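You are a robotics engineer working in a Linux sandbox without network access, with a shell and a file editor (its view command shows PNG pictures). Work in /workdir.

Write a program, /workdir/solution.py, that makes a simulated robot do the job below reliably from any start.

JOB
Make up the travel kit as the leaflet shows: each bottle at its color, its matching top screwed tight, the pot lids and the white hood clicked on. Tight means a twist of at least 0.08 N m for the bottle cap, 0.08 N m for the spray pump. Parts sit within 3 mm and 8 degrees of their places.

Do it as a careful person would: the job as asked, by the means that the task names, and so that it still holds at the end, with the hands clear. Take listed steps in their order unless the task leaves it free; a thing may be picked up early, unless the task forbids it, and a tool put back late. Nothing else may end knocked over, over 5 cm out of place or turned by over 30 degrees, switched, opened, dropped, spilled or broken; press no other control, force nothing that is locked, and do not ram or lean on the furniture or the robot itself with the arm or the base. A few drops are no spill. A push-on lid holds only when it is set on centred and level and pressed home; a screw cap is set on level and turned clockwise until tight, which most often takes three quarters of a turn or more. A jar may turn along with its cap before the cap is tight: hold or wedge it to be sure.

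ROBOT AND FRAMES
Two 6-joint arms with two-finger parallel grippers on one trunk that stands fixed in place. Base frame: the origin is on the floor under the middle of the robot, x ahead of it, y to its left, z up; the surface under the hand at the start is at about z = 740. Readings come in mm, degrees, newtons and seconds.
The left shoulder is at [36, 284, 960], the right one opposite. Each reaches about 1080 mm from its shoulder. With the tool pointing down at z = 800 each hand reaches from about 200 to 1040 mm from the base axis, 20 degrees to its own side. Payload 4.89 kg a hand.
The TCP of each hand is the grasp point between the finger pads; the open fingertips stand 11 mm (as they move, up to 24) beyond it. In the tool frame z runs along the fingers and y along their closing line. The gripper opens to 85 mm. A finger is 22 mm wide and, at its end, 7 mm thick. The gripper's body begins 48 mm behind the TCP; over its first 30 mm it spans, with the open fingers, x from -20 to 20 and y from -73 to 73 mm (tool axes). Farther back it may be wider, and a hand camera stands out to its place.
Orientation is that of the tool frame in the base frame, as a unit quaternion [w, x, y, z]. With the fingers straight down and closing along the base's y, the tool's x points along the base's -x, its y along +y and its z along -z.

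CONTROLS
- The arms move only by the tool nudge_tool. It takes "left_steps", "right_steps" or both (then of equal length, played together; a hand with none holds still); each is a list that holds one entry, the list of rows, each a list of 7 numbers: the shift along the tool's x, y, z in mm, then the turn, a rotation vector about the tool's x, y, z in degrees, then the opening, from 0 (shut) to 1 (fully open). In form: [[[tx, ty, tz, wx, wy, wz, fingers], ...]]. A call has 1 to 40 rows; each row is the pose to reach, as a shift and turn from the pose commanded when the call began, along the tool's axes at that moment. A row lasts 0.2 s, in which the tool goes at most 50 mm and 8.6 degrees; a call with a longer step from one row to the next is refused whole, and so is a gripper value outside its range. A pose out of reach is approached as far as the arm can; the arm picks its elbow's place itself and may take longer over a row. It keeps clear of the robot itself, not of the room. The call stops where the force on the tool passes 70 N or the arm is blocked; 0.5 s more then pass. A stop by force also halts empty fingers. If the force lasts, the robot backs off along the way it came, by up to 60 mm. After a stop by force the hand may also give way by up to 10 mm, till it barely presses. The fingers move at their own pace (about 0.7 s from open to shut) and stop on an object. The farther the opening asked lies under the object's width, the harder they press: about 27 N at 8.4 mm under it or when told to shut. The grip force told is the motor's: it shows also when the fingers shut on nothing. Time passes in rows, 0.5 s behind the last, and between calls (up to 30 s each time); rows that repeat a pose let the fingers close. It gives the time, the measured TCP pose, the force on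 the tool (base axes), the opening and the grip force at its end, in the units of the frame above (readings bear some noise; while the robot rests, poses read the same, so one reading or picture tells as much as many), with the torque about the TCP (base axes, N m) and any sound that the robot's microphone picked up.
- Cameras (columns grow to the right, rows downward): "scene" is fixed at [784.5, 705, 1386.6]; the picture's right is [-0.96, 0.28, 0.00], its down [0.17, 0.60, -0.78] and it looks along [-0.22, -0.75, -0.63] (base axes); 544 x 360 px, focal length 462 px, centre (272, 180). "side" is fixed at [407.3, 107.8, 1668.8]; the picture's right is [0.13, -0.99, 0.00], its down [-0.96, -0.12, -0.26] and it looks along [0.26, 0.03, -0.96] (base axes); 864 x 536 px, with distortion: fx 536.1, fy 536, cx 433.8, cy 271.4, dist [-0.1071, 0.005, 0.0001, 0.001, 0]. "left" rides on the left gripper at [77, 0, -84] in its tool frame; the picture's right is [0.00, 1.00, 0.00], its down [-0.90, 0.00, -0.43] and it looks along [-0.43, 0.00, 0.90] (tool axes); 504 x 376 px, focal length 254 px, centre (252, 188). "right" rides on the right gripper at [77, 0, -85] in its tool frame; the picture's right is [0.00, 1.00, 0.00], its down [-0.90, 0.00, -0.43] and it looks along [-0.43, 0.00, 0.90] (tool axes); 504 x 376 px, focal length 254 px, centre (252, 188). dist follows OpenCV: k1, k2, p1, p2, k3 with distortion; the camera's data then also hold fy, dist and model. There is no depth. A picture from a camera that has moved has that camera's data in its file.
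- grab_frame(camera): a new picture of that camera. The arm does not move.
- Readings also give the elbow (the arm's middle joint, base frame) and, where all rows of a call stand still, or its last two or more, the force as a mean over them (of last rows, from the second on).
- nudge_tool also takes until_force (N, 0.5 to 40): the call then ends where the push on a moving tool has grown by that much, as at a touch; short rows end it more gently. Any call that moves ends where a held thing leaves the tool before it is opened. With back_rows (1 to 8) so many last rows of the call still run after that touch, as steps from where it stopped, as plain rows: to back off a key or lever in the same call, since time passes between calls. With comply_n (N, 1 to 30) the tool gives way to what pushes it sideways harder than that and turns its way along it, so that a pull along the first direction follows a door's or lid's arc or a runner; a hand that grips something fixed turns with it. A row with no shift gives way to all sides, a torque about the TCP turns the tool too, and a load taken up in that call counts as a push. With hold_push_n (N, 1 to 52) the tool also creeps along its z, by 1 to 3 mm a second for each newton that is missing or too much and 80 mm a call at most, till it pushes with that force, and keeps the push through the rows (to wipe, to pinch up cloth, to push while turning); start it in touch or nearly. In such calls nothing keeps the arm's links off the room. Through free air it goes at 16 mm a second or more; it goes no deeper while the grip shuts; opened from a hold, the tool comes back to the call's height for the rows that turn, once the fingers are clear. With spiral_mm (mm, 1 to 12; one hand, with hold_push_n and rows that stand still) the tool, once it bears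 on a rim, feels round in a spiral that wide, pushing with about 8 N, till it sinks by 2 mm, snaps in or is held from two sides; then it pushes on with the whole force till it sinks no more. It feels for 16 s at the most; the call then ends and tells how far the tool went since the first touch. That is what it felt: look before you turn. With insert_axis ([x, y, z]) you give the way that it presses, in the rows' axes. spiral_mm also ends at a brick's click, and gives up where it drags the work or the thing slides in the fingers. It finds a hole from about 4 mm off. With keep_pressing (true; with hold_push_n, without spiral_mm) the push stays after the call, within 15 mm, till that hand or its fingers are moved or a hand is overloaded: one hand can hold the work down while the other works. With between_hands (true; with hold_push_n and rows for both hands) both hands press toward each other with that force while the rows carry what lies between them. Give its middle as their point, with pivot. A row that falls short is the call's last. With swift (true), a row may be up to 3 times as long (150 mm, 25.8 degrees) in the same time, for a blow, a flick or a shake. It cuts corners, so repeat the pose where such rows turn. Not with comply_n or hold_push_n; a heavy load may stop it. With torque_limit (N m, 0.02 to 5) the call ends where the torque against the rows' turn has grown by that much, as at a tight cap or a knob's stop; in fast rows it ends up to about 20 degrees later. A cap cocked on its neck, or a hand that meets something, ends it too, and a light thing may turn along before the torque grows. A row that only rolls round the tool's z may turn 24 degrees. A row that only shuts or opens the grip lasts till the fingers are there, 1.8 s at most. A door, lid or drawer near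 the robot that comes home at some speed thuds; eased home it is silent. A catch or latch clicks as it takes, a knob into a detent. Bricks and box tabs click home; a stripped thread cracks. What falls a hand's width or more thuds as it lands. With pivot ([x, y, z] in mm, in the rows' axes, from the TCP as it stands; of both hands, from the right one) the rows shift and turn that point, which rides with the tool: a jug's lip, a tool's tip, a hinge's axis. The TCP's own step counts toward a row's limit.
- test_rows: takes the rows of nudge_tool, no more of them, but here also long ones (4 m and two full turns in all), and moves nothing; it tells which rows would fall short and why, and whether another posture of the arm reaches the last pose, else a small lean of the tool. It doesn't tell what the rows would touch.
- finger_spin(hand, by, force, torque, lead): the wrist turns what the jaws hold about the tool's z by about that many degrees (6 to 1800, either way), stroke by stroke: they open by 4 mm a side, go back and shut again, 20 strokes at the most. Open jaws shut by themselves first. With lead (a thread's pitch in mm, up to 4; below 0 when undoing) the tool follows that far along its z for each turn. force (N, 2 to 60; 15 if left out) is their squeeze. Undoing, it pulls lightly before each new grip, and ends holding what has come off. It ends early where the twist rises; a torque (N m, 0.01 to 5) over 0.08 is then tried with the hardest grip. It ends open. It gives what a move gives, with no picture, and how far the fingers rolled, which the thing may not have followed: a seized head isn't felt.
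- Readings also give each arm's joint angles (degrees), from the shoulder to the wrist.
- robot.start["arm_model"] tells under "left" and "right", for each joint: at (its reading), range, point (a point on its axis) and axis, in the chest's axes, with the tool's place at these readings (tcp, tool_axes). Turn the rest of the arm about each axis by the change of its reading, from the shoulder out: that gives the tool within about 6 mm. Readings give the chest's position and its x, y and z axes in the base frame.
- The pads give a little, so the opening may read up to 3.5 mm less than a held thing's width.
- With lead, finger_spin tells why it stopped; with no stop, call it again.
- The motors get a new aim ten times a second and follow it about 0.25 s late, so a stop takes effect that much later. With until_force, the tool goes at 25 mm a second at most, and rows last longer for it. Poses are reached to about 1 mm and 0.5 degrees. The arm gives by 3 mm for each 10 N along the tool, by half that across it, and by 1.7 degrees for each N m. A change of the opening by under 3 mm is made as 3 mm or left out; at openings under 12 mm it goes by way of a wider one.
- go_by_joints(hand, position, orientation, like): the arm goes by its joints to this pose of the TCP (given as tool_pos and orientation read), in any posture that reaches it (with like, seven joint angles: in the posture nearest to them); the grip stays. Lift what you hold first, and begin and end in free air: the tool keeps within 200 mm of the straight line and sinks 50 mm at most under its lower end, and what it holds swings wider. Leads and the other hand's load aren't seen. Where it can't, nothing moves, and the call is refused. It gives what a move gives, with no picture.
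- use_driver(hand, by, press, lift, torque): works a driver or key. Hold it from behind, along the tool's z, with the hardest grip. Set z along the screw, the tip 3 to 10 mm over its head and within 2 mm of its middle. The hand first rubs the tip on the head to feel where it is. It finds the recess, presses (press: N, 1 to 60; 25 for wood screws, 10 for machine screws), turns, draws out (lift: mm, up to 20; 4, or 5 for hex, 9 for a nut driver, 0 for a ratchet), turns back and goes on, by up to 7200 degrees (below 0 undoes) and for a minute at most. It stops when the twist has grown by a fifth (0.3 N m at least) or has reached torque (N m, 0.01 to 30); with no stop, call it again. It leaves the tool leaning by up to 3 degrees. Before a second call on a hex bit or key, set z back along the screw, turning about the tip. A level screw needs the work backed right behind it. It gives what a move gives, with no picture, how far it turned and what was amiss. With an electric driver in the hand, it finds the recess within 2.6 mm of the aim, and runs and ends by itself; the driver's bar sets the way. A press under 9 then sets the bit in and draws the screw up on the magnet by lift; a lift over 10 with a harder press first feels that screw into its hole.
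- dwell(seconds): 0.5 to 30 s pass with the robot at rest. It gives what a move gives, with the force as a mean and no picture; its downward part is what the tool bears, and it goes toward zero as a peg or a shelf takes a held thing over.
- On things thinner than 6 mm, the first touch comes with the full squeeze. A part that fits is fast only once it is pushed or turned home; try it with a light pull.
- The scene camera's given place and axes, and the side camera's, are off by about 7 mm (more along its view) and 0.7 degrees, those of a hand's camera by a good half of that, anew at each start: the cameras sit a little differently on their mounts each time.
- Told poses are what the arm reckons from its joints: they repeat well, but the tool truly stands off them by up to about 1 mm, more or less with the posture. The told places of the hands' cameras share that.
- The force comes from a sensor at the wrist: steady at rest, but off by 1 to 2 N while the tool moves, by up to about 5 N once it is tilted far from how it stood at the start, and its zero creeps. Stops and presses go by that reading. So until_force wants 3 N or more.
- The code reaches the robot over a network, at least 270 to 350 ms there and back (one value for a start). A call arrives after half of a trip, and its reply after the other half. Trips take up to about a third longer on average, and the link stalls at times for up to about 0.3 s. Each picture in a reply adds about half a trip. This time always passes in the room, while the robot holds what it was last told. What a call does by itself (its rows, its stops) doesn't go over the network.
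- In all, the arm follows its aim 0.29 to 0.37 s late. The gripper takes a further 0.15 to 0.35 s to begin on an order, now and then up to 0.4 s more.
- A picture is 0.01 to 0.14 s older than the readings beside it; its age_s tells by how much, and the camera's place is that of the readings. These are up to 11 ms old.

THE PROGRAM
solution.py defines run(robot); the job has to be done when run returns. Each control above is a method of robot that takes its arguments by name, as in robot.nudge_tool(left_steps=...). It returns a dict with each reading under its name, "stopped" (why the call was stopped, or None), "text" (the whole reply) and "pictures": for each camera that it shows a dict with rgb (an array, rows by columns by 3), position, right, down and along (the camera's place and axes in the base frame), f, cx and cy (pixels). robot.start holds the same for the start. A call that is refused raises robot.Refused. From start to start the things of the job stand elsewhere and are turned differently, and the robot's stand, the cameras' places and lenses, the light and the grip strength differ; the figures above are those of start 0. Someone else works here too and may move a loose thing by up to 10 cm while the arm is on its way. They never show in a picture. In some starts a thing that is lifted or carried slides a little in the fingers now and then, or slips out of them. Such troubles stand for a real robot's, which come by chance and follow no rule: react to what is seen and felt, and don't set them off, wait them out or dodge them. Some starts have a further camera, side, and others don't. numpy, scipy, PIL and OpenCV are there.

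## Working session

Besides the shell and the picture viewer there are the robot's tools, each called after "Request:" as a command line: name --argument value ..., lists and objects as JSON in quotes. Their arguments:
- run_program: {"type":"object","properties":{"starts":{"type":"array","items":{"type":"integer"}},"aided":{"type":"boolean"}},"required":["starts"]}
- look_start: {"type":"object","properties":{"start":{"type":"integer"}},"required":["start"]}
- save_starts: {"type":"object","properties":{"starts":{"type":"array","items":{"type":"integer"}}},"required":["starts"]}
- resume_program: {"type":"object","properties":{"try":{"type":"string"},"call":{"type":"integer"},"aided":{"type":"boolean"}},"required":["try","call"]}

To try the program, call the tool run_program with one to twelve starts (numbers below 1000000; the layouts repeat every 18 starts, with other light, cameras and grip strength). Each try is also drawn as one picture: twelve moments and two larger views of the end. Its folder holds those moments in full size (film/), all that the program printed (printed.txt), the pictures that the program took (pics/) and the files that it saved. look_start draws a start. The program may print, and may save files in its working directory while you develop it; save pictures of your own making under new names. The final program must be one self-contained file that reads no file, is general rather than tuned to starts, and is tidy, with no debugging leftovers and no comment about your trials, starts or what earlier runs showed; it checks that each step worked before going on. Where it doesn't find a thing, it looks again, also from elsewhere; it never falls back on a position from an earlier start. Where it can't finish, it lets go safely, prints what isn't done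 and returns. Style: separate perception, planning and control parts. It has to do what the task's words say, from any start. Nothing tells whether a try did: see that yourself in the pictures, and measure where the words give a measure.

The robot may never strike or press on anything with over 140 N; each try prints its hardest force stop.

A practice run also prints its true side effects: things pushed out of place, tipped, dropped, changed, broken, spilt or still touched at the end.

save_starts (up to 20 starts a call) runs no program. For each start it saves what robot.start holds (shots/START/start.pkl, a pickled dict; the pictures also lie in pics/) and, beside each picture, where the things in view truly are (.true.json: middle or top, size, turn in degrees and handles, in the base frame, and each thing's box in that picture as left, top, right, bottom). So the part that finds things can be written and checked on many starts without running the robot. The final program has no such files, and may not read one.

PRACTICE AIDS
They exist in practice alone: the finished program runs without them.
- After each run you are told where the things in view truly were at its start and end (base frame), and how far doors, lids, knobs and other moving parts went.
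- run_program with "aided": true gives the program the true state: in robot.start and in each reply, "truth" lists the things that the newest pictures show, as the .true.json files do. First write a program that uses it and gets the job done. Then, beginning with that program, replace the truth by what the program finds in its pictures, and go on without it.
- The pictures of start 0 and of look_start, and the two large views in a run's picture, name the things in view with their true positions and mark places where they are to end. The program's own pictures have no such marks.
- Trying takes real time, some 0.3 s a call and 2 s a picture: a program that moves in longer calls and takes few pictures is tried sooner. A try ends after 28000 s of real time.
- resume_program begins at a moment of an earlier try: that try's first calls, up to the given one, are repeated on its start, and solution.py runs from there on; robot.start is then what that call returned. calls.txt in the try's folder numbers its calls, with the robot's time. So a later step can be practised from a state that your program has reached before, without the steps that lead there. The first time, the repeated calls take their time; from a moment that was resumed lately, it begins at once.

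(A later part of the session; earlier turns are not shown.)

```bash
cd /workdir; ls; wc -l src/*.py; cat src/f_job.py
```

```text
dev
pics
runs
shots
solution.py
src
start0
tmp
  110 src/a_geometry.py
  363 src/b_models.py
  276 src/c1_perception.py
  205 src/c2_search.py
  382 src/d_planning.py
  134 src/e_control.py
  566 src/f_job.py
 2036 total

# ======================================================================================
# The job
# ======================================================================================

ATTEMPTS = 10
TIGHT_TORQUE, THREAD_LEAD, LEAST_TURN = 0.18, 3.0, 180.0
CLICK_FORCE = 27.0


@dataclass(eq=False)
class Step:
    """One part's place in the kit: in the caddy, or on the part of an earlier step.

    On a rim the part would stand higher by rim; slack is how much higher it sits before it is
    screwed or pressed home. part is the part once it is there, turned how far it has been screwed.
    """
    kind: Kind
    offset: tuple
    rim: float
    base: "Step" = None
    fastening: str = None
    slack: float = 0.0
    part: Body = None
    turned: float = 0.0
    fastened: bool = False
    done: bool = False
    attempts: int = 0
    drags: int = 0
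    tried: list = field(default_factory=list)


def leaflet_steps():
    bottles = {colour: Step(BOTTLES[colour], pocket, 18)
               for colour, pocket in BOTTLE_POCKETS.items()}
    caps = [Step(kind, (0, 0, 66.5), 11.5, bottles[colour], "screw", 4.7)
            for colour, kind in CAPS.items()]
    pump = Step(PUMP, (0, 0, 14.3), 11.5, bottles["pink"], "screw", 4.7)
    hood = Step(HOOD, (0, 0, 70), 17.5, pump, "press", 3.0)
    pots = [Step(POT, pocket, 8) for pocket in POT_POCKETS]
    lids = [Step(LID, (0, 0, 20), 6.6, pot, "press", 1.0) for pot in pots]
    return [*bottles.values(), *caps, pump, hood, *pots, *lids, Step(FUNNEL, FUNNEL_HOLE, 15)]


@dataclass
class Load:
    """A part in the fingers.

    in_hand is its pose in the tool frame and appearance that pose as the hand's camera alone
    tells it; taken_from is the tool pose that took it.
    """
    part: Body
    width: float
    in_hand: np.ndarray
    appearance: np.ndarray
    taken_from: np.ndarray

    @property
    def points(self):
        return transform(self.in_hand, self.part.shape.coarse_skin)


class Bench:
    """What is known of the table: the caddy, the fixtures, and the loose and seated parts."""

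    def __init__(self):
        self.steps = leaflet_steps()
        self.caddy = None
        self.fixtures, self.loose = [], []
        self.surveyed = self.all_found = False

    def bodies(self, without=None):
        seated = [step.part for step in self.steps if step.part]
        return [body for body in (self.caddy, *self.fixtures, *seated, *self.loose)
                if body is not without]

    def relief(self, without=None):
        return Relief(self.caddy.pose, self.bodies(without))

    def airspace(self):
        """The relief for travel: above every loose part, wherever someone may have put it."""
        heights = [part.shape.height for part in self.loose if part.kind is not PUMP]
        heights.append(POT.shape.height if self.surveyed and self.all_found else TALLEST_PART)
        return Relief(self.caddy.pose, self.bodies(), max(heights) + 8)

    def seat(self, step):
        """The pose in which the step's part is to end."""
        if step.base is None:
            return self.caddy.pose @ shift(step.offset)
        return make_pose(self.caddy.pose[:3, :3], step.base.part.pose[:3, 3] + step.offset)

    def sits_at(self, step, part):
        """Whether the part is on the step's seat, as far down as it should be by now."""
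        miss = transform(inverse(self.seat(step)), part.pose[:3, 3])
        highest = 2.5 if step.fastened else step.slack + 2.5
        return length(miss[:2]) < 4 and -2.5 < miss[2] < highest and part.tilt < 6

    def unseat(self, step):
        """Count the step's part as loose again, so that it is taken off and set on anew."""
        self.loose.append(step.part)
        step.part = None

    def track_caddy(self, view, held):
        """Set the caddy, and what sits in it, to where a close view shows it."""
        others = [*self.bodies(without=self.caddy), held]
        caddy = fit_pose(self.caddy, [view], (1.5, 1.5, 0.01, 0.01, 0.01, 0.1), others)
        verdict = judge(caddy, [view], others)
        if verdict.seen and verdict.edges < PLAUSIBLE:
            raise Setback("the caddy is not where it was")
        for step in self.steps:
            if step.part:
                step.part.pose = caddy.pose @ inverse(self.caddy.pose) @ step.part.pose
        self.caddy.pose = caddy.pose

    def track(self, part, views, spread=ON_TABLE, hidden_by=(), axes=np.eye(3), least=PLAUSIBLE):
        """Set the part to where the views show it; tells whether they do."""
        others = [*self.bodies(without=part), *hidden_by]
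        fitted = fit_pose(part, views, spread, others, axes)
        if judge(fitted, views, others).score < least:
            return False
        part.pose = fitted.pose
        return True

    def next_step(self):
        """The first step of the leaflet that is open and can be tried, or None."""
        return next((step for step in self.steps if not step.done and step.attempts < ATTEMPTS
                     and (not step.base or step.base.done)), None)

    def missing(self):
        """The kinds of part that are still needed but whose place is not known."""
        kinds = [step.kind for step in self.steps if not step.part]
        for part in self.loose:
            kinds.remove(part.kind)
        return kinds

    def measure(self, part, views):
        """A copy of a seated part where the views show it relative to the caddy, and a verdict."""
        caddy = fit_pose(self.caddy, views, UPRIGHT, self.bodies(without=self.caddy))
        bias, others = caddy.pose @ inverse(self.caddy.pose), self.bodies(without=part)
        fitted = fit_pose(Body(part.shape, bias @ part.pose), views, UPRIGHT, others)
        return Body(part.shape, inverse(bias) @ fitted.pose), judge(fitted, views, others)

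    def inspect(self, views):
        """Measure the topmost seated parts; reopens and gives the steps that are out of place."""
        covered, reopened = [step.base for step in self.steps if step.part], []
        for step in self.steps:
            if step.part and step not in covered:
                part, verdict = self.measure(step.part, views)
                if verdict.seen > 1 and (verdict.score < PLAUSIBLE or not self.sits_at(step, part)):
                    step.part, step.done, self.surveyed = None, False, False
                    reopened.append(step)
        return reopened

    def update(self, views):
        """Check the known parts against views of the whole table, and search for the others."""
        self.loose = [part for part in self.loose if self.track(part, views, least=CONVINCING)]
        for shape in FIXTURES:
            if not self._fixture(shape):
                fixture = find(shape, (0,), self.caddy, views, self.bodies(without=self.caddy),
                               CONVINCING)
                self.fixtures += [fixture] if fixture else []
        self.search(views, CONVINCING)
        if self.inspect(views):
            self.search(views, CONVINCING)
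        self.all_found = bool(self._fixture(PUMP_STAND)) and not self.missing()

    def search(self, views, least):
        """Search for the missing parts: the coloured and the large ones first."""
        for kind in sorted(self.missing(), key=lambda kind: (kind.shape.anchor[0] == "white",
                                                             -kind.shape.radius)):
            self._search_for(kind, views, least)

    def _fixture(self, shape):
        return next((fixture for fixture in self.fixtures if fixture.shape is shape), None)

    def _search_for(self, kind, views, least):
        """Find one more part of this kind, be it on a seat, in its stand or anywhere."""
        steps = [step for step in self.steps
                 if step.kind is kind and not step.part and (not step.base or step.base.part)]
        guesses = [raised(self.seat(step), rise) for step in steps
                   for rise in (0, step.slack, step.rim)]
        if kind is PUMP and self._fixture(PUMP_STAND):
            guesses.append(raised(self._fixture(PUMP_STAND).pose, 4))
        part = find(kind.shape, kind.tilts, self.caddy, views, self.bodies(without=self.caddy),
                    least, guesses)
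        if part:
            part.kind = kind
            if step := next((step for step in steps if self.sits_at(step, part)), None):
                step.part = part
            else:
                self.loose.append(part)


class Job:
    """Carries out the leaflet's steps with one hand at a time while the other is parked."""

    # Where to look from: the spot in the caddy's frame, the distance, the tool's yaw and pitch.
    CALIBRATION_LOOKS = (((0, 15), 230, 0, 25), ((0, 15), 220, 0, -22), ((0, 15), 220, 90, 12),
                         ((-120, -10), 250, 0, 8), ((0, 15), 220, -90, 12), ((120, -10), 250, 0, 8))
    SURVEY_LOOKS = (((140, 0), 270, 0, 12), ((130, -130), 270, 0, 12), ((-40, -130), 270, 0, 12),
                    ((-230, -130), 270, 0, 12), ((-220, 0), 270, 0, 12), ((-40, 10), 260, 0, 25))
    SECOND_LOOKS = (((140, 20), 230, 70, 12), ((130, -150), 230, -70, 0), ((0, 30), 230, 70, 12),
                    ((-80, -150), 230, 70, 0), ((-290, -120), 250, -70, 12),
                    ((-200, 30), 230, 70, 12))
    FINAL_LOOKS = (((0, 0), 230, 55, -22), ((0, 0), 230, 0, -22), ((0, 0), 230, -55, -22))

    def __init__(self, robot):
        self.robot = robot
        self.hands = [Hand(robot, side) for side in ("left", "right")]
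        self.models = [hand.model for hand in self.hands]
        self.hand = None
        self.bench = Bench()
        self.held = None

    # ---- Sharing the table between the arms

    def arm_costs(self):
        return [0.0 if hand is self.hand else 1.5 for hand in self.hands]

    def planner(self, part, tried=()):
        return GraspPlanner(self.models, self.arm_costs(), self.bench.caddy.pose,
                            self.bench.bodies(), part, tried)

    def park(self, hand):
        airspace = self.bench.airspace()
        hand.travel(airspace, plan_parking(hand.model, airspace))

    def use(self, arm):
        hand = self.hands[arm]
        if hand is not self.hand:
            self.park(self.hands[1 - arm])
            self.hand = hand
        return hand

    # ---- Looking

    def look_at(self, spot, distance, yaw, pitch, arm_costs=None):
        """A view of a spot of the table, by whichever hand takes it more easily."""
        frame, airspace = self.bench.caddy.pose, self.bench.airspace()
        plans = [plan_view(model, airspace, transform(frame, np.array([*spot, 20.0])), distance,
                           azimuth(-frame[:3, 1]) + yaw, pitch) for model in self.models]
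        costs = np.add([cost for cost, _ in plans], arm_costs or self.arm_costs())
        if np.isinf(costs.min()):
            return []
        hand = self.use(costs.argmin())
        hand.opening = FULL_GAP
        hand.travel(airspace, plans[costs.argmin()][1])
        return [hand.look()]

    def locate_caddy(self):
        """Find the caddy from where the hands are, or else by turning them about."""
        def spot(hands):
            scene = self.robot.grab_frame(camera="scene")["pictures"]["scene"]
            return find_caddy([hand.look() for hand in hands]) or find_caddy([View(scene)])

        caddy = spot(self.hands)
        for yaw, hand in itertools.product((180, 120, 240, 60), self.hands):
            if not caddy:
                position = hand.aim[:3, 3] * (1, 1, 0) + Z * (TABLE_GUESS + 340)
                hand.hoist(position[2] - hand.aim[2, 3])
                hand.move(*sweep(hand.aim, shift(position) @ pointing_down(yaw, 10), False))
                caddy = spot([hand])
        if not caddy:
            raise Setback("the caddy was not found")
        self.bench.caddy = caddy

    def calibrate(self, arm):
        """Fit the caddy and the hand camera's true place to views from several sides."""
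        only = [0 if other == arm else np.inf for other in range(2)]
        camera = self.hands[arm].calibration = Calibration()
        views = [view for look in self.CALIBRATION_LOOKS for view in self.look_at(*look, only)]
        caddy = find_caddy(views[:1]) or find_caddy(views[1:])
        if not caddy:
            raise Setback("the caddy does not show from close by")
        caddy = fit_pose(caddy, views, (8, 8, 8, 0.01, 0.01, 3), camera=camera,
                         reaches=(16, 12, 8, 5, 3, 1.5))
        for view in views:
            del view.clear
        camera.grey = caddy_grey(caddy, views)
        if judge(caddy, views).edges < CONVINCING:
            raise Setback("the hand camera could not be calibrated")
        self.bench.caddy = caddy

    def get_bearings(self):
        """Find the caddy and calibrate both hand cameras on it; tells whether that worked."""
        for _ in range(3):
            try:
                self.locate_caddy()
                for arm in (1, 0):
                    self.calibrate(arm)
                return True
            except Setback as setback:
                print(f"Setting up: {setback}")
        return False

    def views_from(self, looks, extra_yaw=0):
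        return [view for spot, distance, yaw, pitch in looks
                for view in self.look_at(spot, distance, yaw + extra_yaw, pitch)]

    def survey(self, attempts):
        """Look over the whole table, and again from ever other sides if a part does not show."""
        self.bench.surveyed = False
        views = self.views_from(self.SURVEY_LOOKS)
        self.bench.update(views)
        if not self.bench.all_found:
            views += self.views_from(self.SECOND_LOOKS, -45 * (attempts % 4))
            self.bench.update(views)
            self.bench.search(views, PLAUSIBLE)
        self.bench.surveyed = True

    def confirm(self, part, leeway):
        """Look at the part from where the hand is; gives the small shift since it was last seen.

        So close to the hand its colour may be lost in shade, and from low down it may be hidden.
        """
        views, others = [self.hand.look()], self.bench.bodies(without=part)
        seen = fit_pose(part, views, CLOSE_BY, others)
        verdict = judge(seen, views, others)
        if verdict.seen < 0.4:
            return np.eye(4)
        if max(verdict.score, verdict.edges - 0.15) < PLAUSIBLE:
            raise Setback(f"the {part.kind.name} is not where it was")
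        if length(seen.centre - part.centre) > leeway:
            raise Setback(f"the {part.kind.name} has shifted")
        before, part.pose = part.pose, raised(seen.pose, part.centre[2] - seen.centre[2])
        return part.pose @ inverse(before)

    # ---- Moving a part

    def reach(self, part, tool, opening):
        """Bring the open fingers round the part, looking at it from above and once there."""
        hand = self.hand
        hand.opening = opening
        hand.travel(self.bench.airspace(), raised(tool, LOOK_HEIGHT))
        tool = self.confirm(part, 5) @ tool
        hand.move(raised(tool, hand.aim[2, 3] - tool[2, 3]))
        if hand.feel(tool, 5, 5) and hand.pose[2, 3] > tool[2, 3] + 2.5:
            raise Setback(f"the hand met something beside the {part.kind.name}")
        tool = self.confirm(part, 4) @ tool
        if length((tool - hand.aim)[:2, 3]) > 0.9:
            hand.move(shift((tool - hand.aim)[:3, 3] * (1, 1, 0)) @ hand.aim)

    def poise(self, part, tool):
        """Look at the part from above, and hold the shut fingers just over it; gives tool anew."""
        hand = self.hand
        hand.opening = part.kind.width + 8
        hand.travel(self.bench.airspace(), raised(tool, 25))
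        tool = self.confirm(part, 4) @ tool
        hand.set_opening(0.0)
        hand.move(raised(tool, hand.aim[2, 3] - tool[2, 3]), raised(tool, 5))
        return tool

    def drag_free(self, part, rank):
        """Draw a lying part out of a place where the fingers have no room beside it."""
        if not 45 < part.tilt < 135:
            raise Setback(f"the {part.kind.name} cannot be taken as it stands")
        arm, tool, stroke = self.planner(part).drag(rank)
        hand = self.use(arm)
        tool = self.poise(part, tool)
        hand.feel(raised(tool, -4), 3, 1)
        hand.drag(stroke, 3)
        hand.hoist(LOOK_HEIGHT)
        self.bench.surveyed = False

    def pick(self, plan):
        hand, part = self.use(plan.arm), plan.part
        part.pose = plan.source
        self.reach(part, part.pose @ plan.grasp, plan.opening)
        if not hand.grip(plan.width):
            raise Setback(f"the fingers shut at {hand.gap:.0f} mm on the {part.kind.name}")
        self.bench.loose.remove(part)
        height = part.centre[2]
        part.pose = hand.pose @ inverse(plan.grasp)
        part.pose = raised(part.pose, height - part.centre[2])
        view = hand.look()
        self.bench.track(part, [view], GRIPPED, axes=turn(Z, azimuth(hand.pose[:3, 1]))[:3, :3])
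        seen = fit_pose(part, [view], STILL_IN_HAND, axes=hand.pose[:3, :3])
        self.held = Load(part, plan.width, inverse(hand.pose) @ part.pose,
                         inverse(hand.pose) @ seen.pose, hand.aim)

    def carry(self, target):
        """Take the held part over its target, and see whether it has slid on the way."""
        hand, load = self.hand, self.held
        hand.travel(self.bench.airspace(),
                    raised(target @ inverse(load.in_hand), LOOK_HEIGHT + 15), [load.points])
        if abs(hand.gap - load.width) > 4.5:
            raise Setback(f"the {load.part.kind.name} is no longer in the fingers")
        view = hand.look()
        load.part.pose = hand.pose @ load.appearance
        seen = fit_in_hand(load.part, view)
        if not seen:
            raise Setback(f"the {load.part.kind.name} does not sit in the fingers as it should")
        slide = inverse(hand.pose) @ seen.pose @ inverse(load.appearance)
        if length(seen.centre - load.part.centre) > 1.2 or length(rotation_vector(slide)) > 3:
            load.in_hand, load.appearance = slide @ load.in_hand, slide @ load.appearance
        load.part.pose = hand.pose @ load.in_hand
        return view

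    def lower(self, target, slack, rim):
        """Lower the held part onto target by feel; if it lands high, feel round for the way in."""
        hand, load = self.hand, self.held
        tool = target @ inverse(load.in_hand)
        entry = max(self.bench.relief().overlap(transform(tool, load.points), 0), 0)
        hand.move(raised(tool, hand.aim[2, 3] - tool[2, 3]))
        for radius in (3.5, 6):
            hand.move(raised(tool, entry + 6))
            hand.feel(raised(tool, -6), 4, 2)
            if hand.pose[2, 3] > tool[2, 3] + slack + 2.5:
                hand.seek(8, radius)
            height = hand.pose[2, 3] - tool[2, 3]
            if height < (slack + rim) / 2:
                return
            hand.hoist(entry + 6 - height)
        raise Setback(f"the {load.part.kind.name} stops {height:.0f} mm above its place")

    def release(self):
        """Open the fingers round the part, and draw them up clear of it."""
        self.hand.set_opening(max(self.held.width + 8, 12))
        self.held = None
        self.hand.hoist(LOOK_HEIGHT)

    def put_down(self, target):
        """Set the held part on the table, where it is loose again."""
        hand, load = self.hand, self.held
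        tool = target @ inverse(load.in_hand)
        hand.move(raised(tool, hand.aim[2, 3] - tool[2, 3]), raised(tool, 15))
        hand.feel(raised(tool, -6), 3.5, 1.5)
        self.release()
        load.part.pose = target
        if self.bench.track(load.part, [hand.look()]):
            self.bench.loose.append(load.part)
        else:
            self.bench.surveyed = False

    def bring(self, step):
        """Move a loose part for this step to its seat, or first to where it is easier to take."""
        bench = self.bench
        parts = [part for part in bench.loose if part.kind is step.kind]
        if not parts:
            raise Setback(f"no {step.kind.name} is in sight")
        seat = bench.seat(step)
        part = min(parts, key=lambda part: length(part.centre - seat[:3, 3]))
        plan = plan_move(self.planner(part, step.tried), raised(seat, step.slack), bench.loose)
        if not plan:
            step.drags += 1
            self.drag_free(part, rank=int(step.drags % 3 == 0))
            return
        step.turned, step.fastened = 0.0, False
        for hand in self.hands:
            hand.sounds.clear()
        step.tried.append(plan.source @ plan.grasp)
        self.pick(plan)
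        step.tried.append(plan.target @ plan.grasp)
        view = self.carry(plan.target)
        if not plan.to_seat:
            self.put_down(plan.target)
            return
        bench.track_caddy(view, part)
        if step.base and not bench.track(step.base.part, [view], ON_TABLE, [part]):
            raise Setback(f"the {step.base.kind.name} is not in its place")
        target = raised(bench.seat(step) @ inverse(seat) @ plan.target, -step.slack)
        self.lower(target, step.slack, step.rim)
        self.release()
        part.pose = raised(target, step.slack)
        step.part = part

    # ---- Fastening and checking

    def screw_tight(self, step):
        part, kind = step.part, step.kind
        opening = kind.width + 10
        collar = transform(part.pose, Z * (kind.holds[0].low + 3))
        arm, tool = self.planner(part).from_above(collar, kind.width, opening, turning=True)
        hand = self.use(arm)
        self.reach(part, tool, opening)
        if not hand.grip(kind.width):
            raise Setback(f"the fingers shut at {hand.gap:.0f} mm on the {kind.name}")
        hand.feel(raised(hand.aim, -2.5), 4, 0.8)
        angle, tight = hand.twist(900, torque=TIGHT_TORQUE, lead=THREAD_LEAD)
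        step.turned += angle
        cocked = tight and step.turned < LEAST_TURN
        if cocked:
            hand.twist(-step.turned - 90)
        hand.set_opening(opening)
        hand.hoist(LOOK_HEIGHT)
        if cocked:
            self.bench.unseat(step)
            raise Setback(f"the {kind.name} jammed before it was screwed down")
        if not tight:
            raise Setback(f"the {kind.name} has not come tight")

    def press_home(self, step):
        part = step.part
        arm, tool = self.planner(part).from_above(transform(part.pose, Z * part.shape.height))
        hand = self.use(arm)
        tool = self.poise(part, tool)
        hand.feel(raised(tool, -22), CLICK_FORCE, 0.7)
        hand.move(raised(tool, 25))
        hand.set_opening(part.kind.width + 8)
        if not any("snap" in sound for hand in self.hands for sound in hand.sounds):
            self.bench.unseat(step)
            raise Setback(f"the {part.kind.name} did not click")

    def check(self, step):
        """See that the step's part sits where it is to end."""
        part = step.part
        part.pose = raised(part.pose, (self.bench.seat(step) - part.pose)[2, 3])
        self.confirm(part, 6)
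        if not self.bench.sits_at(step, part):
            raise Setback(f"the {part.kind.name} sits off its place")

    # ---- The order of things

    def let_go(self):
        """After a setback: put back what is still held, open the fingers, and rise."""
        hand, load, self.held = self.hand, self.held, None
        airspace = self.bench.airspace()
        if load:
            with contextlib.suppress(Setback):
                hand.set_opening(0.0)
                if hand.gap > 1.5:
                    hand.travel(airspace, raised(load.taken_from, LOOK_HEIGHT), [load.points])
                    hand.feel(raised(load.taken_from, -2), 4, 3)
        if hand.opening == 0:
            hand.set_opening(hand.gap + 9)
        rise = rise_needed(hand.model, airspace, hand.aim[None], gripper_points(round(hand.gap)))
        hand.hoist(np.clip(rise[0], 0, 120))

    def attempt(self, step):
        """Look over the table if that is due, and take the step as far as one move goes."""
        if not self.bench.surveyed:
            self.survey(step.attempts)
            if step is not self.bench.next_step():
                return
        if not step.part:
            self.bring(step)
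        if step.part:
            if step.fastening and not step.fastened:
                (self.screw_tight if step.fastening == "screw" else self.press_home)(step)
                step.fastened = True
            self.check(step)
            step.done = True
        if not self.bench.next_step():
            self.bench.inspect(self.views_from(self.FINAL_LOOKS))

    def run(self):
        if not self.get_bearings():
            return
        while step := self.bench.next_step():
            try:
                self.attempt(step)
            except Setback as setback:
                print(f"{step.kind.name}: {setback}")
                self.bench.surveyed = False
                with contextlib.suppress(Setback):
                    self.let_go()
            step.attempts += 1
        with contextlib.suppress(Setback):
            self.park(self.hand)


def run(robot):
    job = Job(robot)
    job.run()
    undone = [step.kind.name for step in job.bench.steps if not step.done]
    print(f"Not done: {', '.join(undone)}" if undone else "The travel kit is made up.")
```

```bash
cd /workdir; ls runs | tail -8; wc runs/027_start102/log.txt; grep -n "pump" runs/027_start102/log.txt | cut -c1-260 | head -80
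```

```text
026_start106
026_start107
026_start108
026_start109
026_start110
026_start111
027_start102
027_start104
  259  5242 25976 runs/027_start102/log.txt
3:[45 98] survey 8s 6 2 teal bottle [-194.   12.   39.] t0 0.56; yellow bottle [-127.  -70.   39.] t0 0.61; pink bottle [-131.   12.   39.] t0 0.59; spray pump [113.  21.  13.] t90 0.56; funnel [-218.  -55.   22.] t0 0.64; pot lid [ 104. -161.    6.] t0 0.80; 
4:[45 98] TRUTH (spray pump t90 ok)
59:[128 275] survey 0s 6 2 spray pump [112.  22.  13.] t90 0.61; funnel [-220.  -53.   22.] t0 0.64; pot lid [ 103. -161.    6.] t0 0.77; pot lid [ 185. -148.    6.] t0 0.75; yellow cap [-120. -142.    8.] t0 0.59; pot [ -31. -101.   13.] t0 0.62; pot [-210. -
60:[128 275] TRUTH (spray pump t90 ok)
66:[146 311] survey 0s 6 2 spray pump [112.  22.  13.] t90 0.63; funnel [-220.  -53.   22.] t0 0.65; pot lid [ 103. -161.    6.] t0 0.80; pot lid [ 185. -147.    6.] t0 0.78; yellow cap [-120. -141.    8.] t0 0.63; pot [ -31. -101.   14.] t0 0.63; pot [-210. -
67:[146 311] TRUTH (spray pump t90 ok)
73:[164 347] survey 0s 6 2 spray pump [112.  22.  13.] t90 0.65; funnel [-220.  -53.   22.] t0 0.68; pot lid [ 103. -161.    6.] t0 0.78; pot lid [ 185. -147.    6.] t0 0.77; yellow cap [-120. -142.    8.] t0 0.65; pot [ -31. -101.   14.] t0 0.62; pot [-210. -
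74:[164 347] TRUTH (spray pump t90 ok)
80:[182 383] survey 0s 6 2 spray pump [112.  22.  13.] t90 0.66; funnel [-220.  -53.   22.] t0 0.66; pot lid [ 104. -161.    6.] t0 0.83; pot lid [ 185. -147.    6.] t0 0.80; yellow cap [-120. -142.    9.] t0 0.66; pot [ -31. -101.   14.] t0 0.65; pot [-210. -
81:[182 383] TRUTH (spray pump t90 ok)
87:[200 419] survey 0s 6 2 spray pump [112.  22.  13.] t90 0.62; funnel [-220.  -53.   22.] t0 0.64; pot lid [ 103. -161.    6.] t0 0.74; pot lid [ 185. -148.    6.] t0 0.75; yellow cap [-120. -142.    9.] t0 0.65; pot [ -31. -101.   14.] t0 0.63; pot [-210. -
88:[200 419] TRUTH (spray pump t90 ok)
94:[218 456] survey 0s 6 2 spray pump [112.  22.  13.] t90 0.64; funnel [-220.  -53.   22.] t0 0.67; pot lid [ 103. -161.    6.] t0 0.77; pot lid [ 185. -148.    6.] t0 0.76; yellow cap [-120. -142.    9.] t0 0.66; pot [ -31. -101.   14.] t0 0.62; pot [-210. -
95:[218 456] TRUTH (spray pump t90 ok)
108:[244 567] survey 0s 6 2 spray pump [112.  22.  14.] t90 0.61; funnel [-220.  -53.   22.] t0 0.67; pot lid [ 103. -161.    6.] t0 0.78; pot lid [ 185. -147.    6.] t0 0.76; pot [ -31. -101.   14.] t0 0.62; pot [-210. -134.   14.] t0 0.65; hood [115.  67.  1
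109:[244 567] TRUTH (spray pump t90 ok)
131:[272 698] PLAN spray pump 0.1s direct cost 12.2 arm 1 w 27 open 42 lean/yaw [(42, -35), (50, 141)] tip [ 2.   0.  58.5]
132:[275 707]   track spray pump confirm e0.80 c0.96 s0.8 d [-0.3  1.1  0. ] err [-0.9  0.3  0.1] tilt 90
134:[278 712]   track spray pump confirm e0.76 c0.83 s0.8 d [-0.2  0.2  0. ] err [-1.1  0.5  0.1] tilt 90
136:[280 714]   track spray pump True e0.67 c0.77 s0.7 d [0.1 0.1 0. ] err [-0.8  0.8  0.1] tilt 90
144:[291 758]   track spray pump confirm e0.69 c0.90 s0.6 d [-0.5  2.1  0. ] err [ 1.  -0.4 -1.7] tilt 0
146:[294 763]   track spray pump confirm e0.76 c0.87 s0.6 d [-0.1  0.1  0. ] err [ 0.9 -0.3 -1.7] tilt 0
150:[300 831]   track spray pump confirm e0.69 c0.92 s0.6 d [-2.2  1.2  0. ] err [-0.3 -0.1 -0.4] tilt 0
151:[300 831] SETBACK the spray pump sits off its place
153:[313 854] inspect teal cap [-0.6 -1.8  0.6] 0.68 s3.1; yellow cap [-0.2 -1.   0.7] 0.73 s3.4; spray pump [-0.5 -2.7  0.9] 0.65 s2.0
154:[314 854]   track spray pump confirm e0.67 c0.87 s0.6 d [-0.8 -0.9  0. ] err [-1.1 -1.  -0.4] tilt 0
155:[314 854] SETBACK the spray pump sits off its place
157:[327 881] inspect teal cap [-0.5 -1.8  0.6] 0.65 s3.2; yellow cap [-0.2 -1.1  0.6] 0.70 s3.4; spray pump [-0.5 -2.9  1. ] 0.64 s2.0
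158:[328 881]   track spray pump confirm e0.68 c0.86 s0.6 d [-0.2 -0.   0. ] err [-1.3 -1.  -0.4] tilt 0
159:[328 881] SETBACK the spray pump sits off its place
161:[341 907] inspect teal cap [-0.6 -1.8  0.6] 0.67 s3.1; yellow cap [-0.2 -1.   0.6] 0.70 s3.4; spray pump [-0.6 -2.8  0.9] 0.66 s2.0
162:[342 907]   track spray pump confirm e0.70 c0.91 s0.6 d [-0.2 -0.4  0. ] err [-1.5 -1.4 -0.4] tilt 0
163:[342 907] SETBACK the spray pump sits off its place
165:[355 934] inspect teal cap [-0.5 -1.7  0.5] 0.65 s3.1; yellow cap [-0.2 -1.   0.5] 0.71 s3.4; spray pump [-0.6 -2.7  0.6] 0.66 s2.0
166:[356 934]   track spray pump confirm e0.64 c0.86 s0.6 d [ 0.1  0.3 -0. ] err [-1.3 -1.1 -0.4] tilt 0
167:[356 934] SETBACK the spray pump sits off its place
169:[369 960] inspect teal cap [-0.6 -1.9  0.6] 0.67 s3.2; yellow cap [-0.2 -1.   0.7] 0.69 s3.4; spray pump [-0.6 -2.8  0.9] 0.66 s2.0
170:[370 960]   track spray pump confirm e0.67 c0.89 s0.6 d [ 0.1 -0.1  0. ] err [-1.2 -1.2 -0.4] tilt 0
171:[370 960] SETBACK the spray pump sits off its place
173:[383 987] inspect teal cap [-0.6 -1.8  0.6] 0.67 s3.1; yellow cap [-0.2 -1.1  0.7] 0.69 s3.4; spray pump [-0.6 -2.8  0.7] 0.66 s2.0
174:[384 987]   track spray pump confirm e0.67 c0.87 s0.6 d [-0.1  0.   0. ] err [-1.3 -1.2 -0.4] tilt 0
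175:[384 987] SETBACK the spray pump sits off its place
177:[397 1011] inspect teal cap [-0.5 -1.9  0.6] 0.63 s3.1; yellow cap [-0.2 -1.   0.6] 0.69 s3.4; spray pump [-0.6 -2.8  0.9] 0.65 s2.0
178:[398 1011]   track spray pump confirm e0.67 c0.83 s0.6 d [-0.1 -0.1  0. ] err [-1.4 -1.3 -0.4] tilt 0
179:[398 1011] SETBACK the spray pump sits off its place
181:[411 1035] inspect teal cap [-0.5 -1.9  0.7] 0.66 s3.2; yellow cap [-0.3 -1.1  0.8] 0.71 s3.4; spray pump [-0.6 -2.9  0.7] 0.66 s2.0
182:[412 1035]   track spray pump confirm e0.67 c0.87 s0.5 d [-0.1  0.2  0. ] err [-1.5 -1.1 -0.4] tilt 0
183:[412 1035] SETBACK the spray pump sits off its place
185:[425 1058] inspect teal cap [-0.6 -1.9  0.6] 0.67 s3.2; yellow cap [-0.3 -1.   0.6] 0.69 s3.4; spray pump [-0.6 -2.7  0.7] 0.66 s2.0
186:[426 1058]   track spray pump confirm e0.64 c0.88 s0.6 d [ 0.2 -0.2  0. ] err [-1.3 -1.3 -0.4] tilt 0
187:[426 1058] SETBACK the spray pump sits off its place
189:[439 1082] inspect teal cap [-0.5 -1.8  0.6] 0.65 s3.2; yellow cap [-0.2 -1.   0.6] 0.71 s3.4; spray pump [-0.6 -2.8  0.7] 0.64 s2.0
243:[527 1252] inspect teal cap [-0.5 -1.8  0.5] 0.67 s3.2; yellow cap [-0.2 -1.1  0.5] 0.69 s3.4; spray pump [-0.5 -2.8  0.9] 0.65 s2.0; pot lid [ 0.2 -0.7  0.3] 0.86 s5.0; pot lid [-1.2 -1.3  1.2] 0.82 s4.4
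259:[556 1314] inspect teal cap [-0.5 -1.8  0.6] 0.60 s3.0; yellow cap [-0.2 -1.2  0.6] 0.68 s3.0; spray pump [-0.2 -3.   0.8] 0.61 s1.7; pot lid [ 0.  -0.8  0.1] 0.76 s3.0; pot lid [-1.7 -1.3  0. ] 0.81 s3.0; funnel [-0.3 -0.6  0.4] 0.76 s2.4
```

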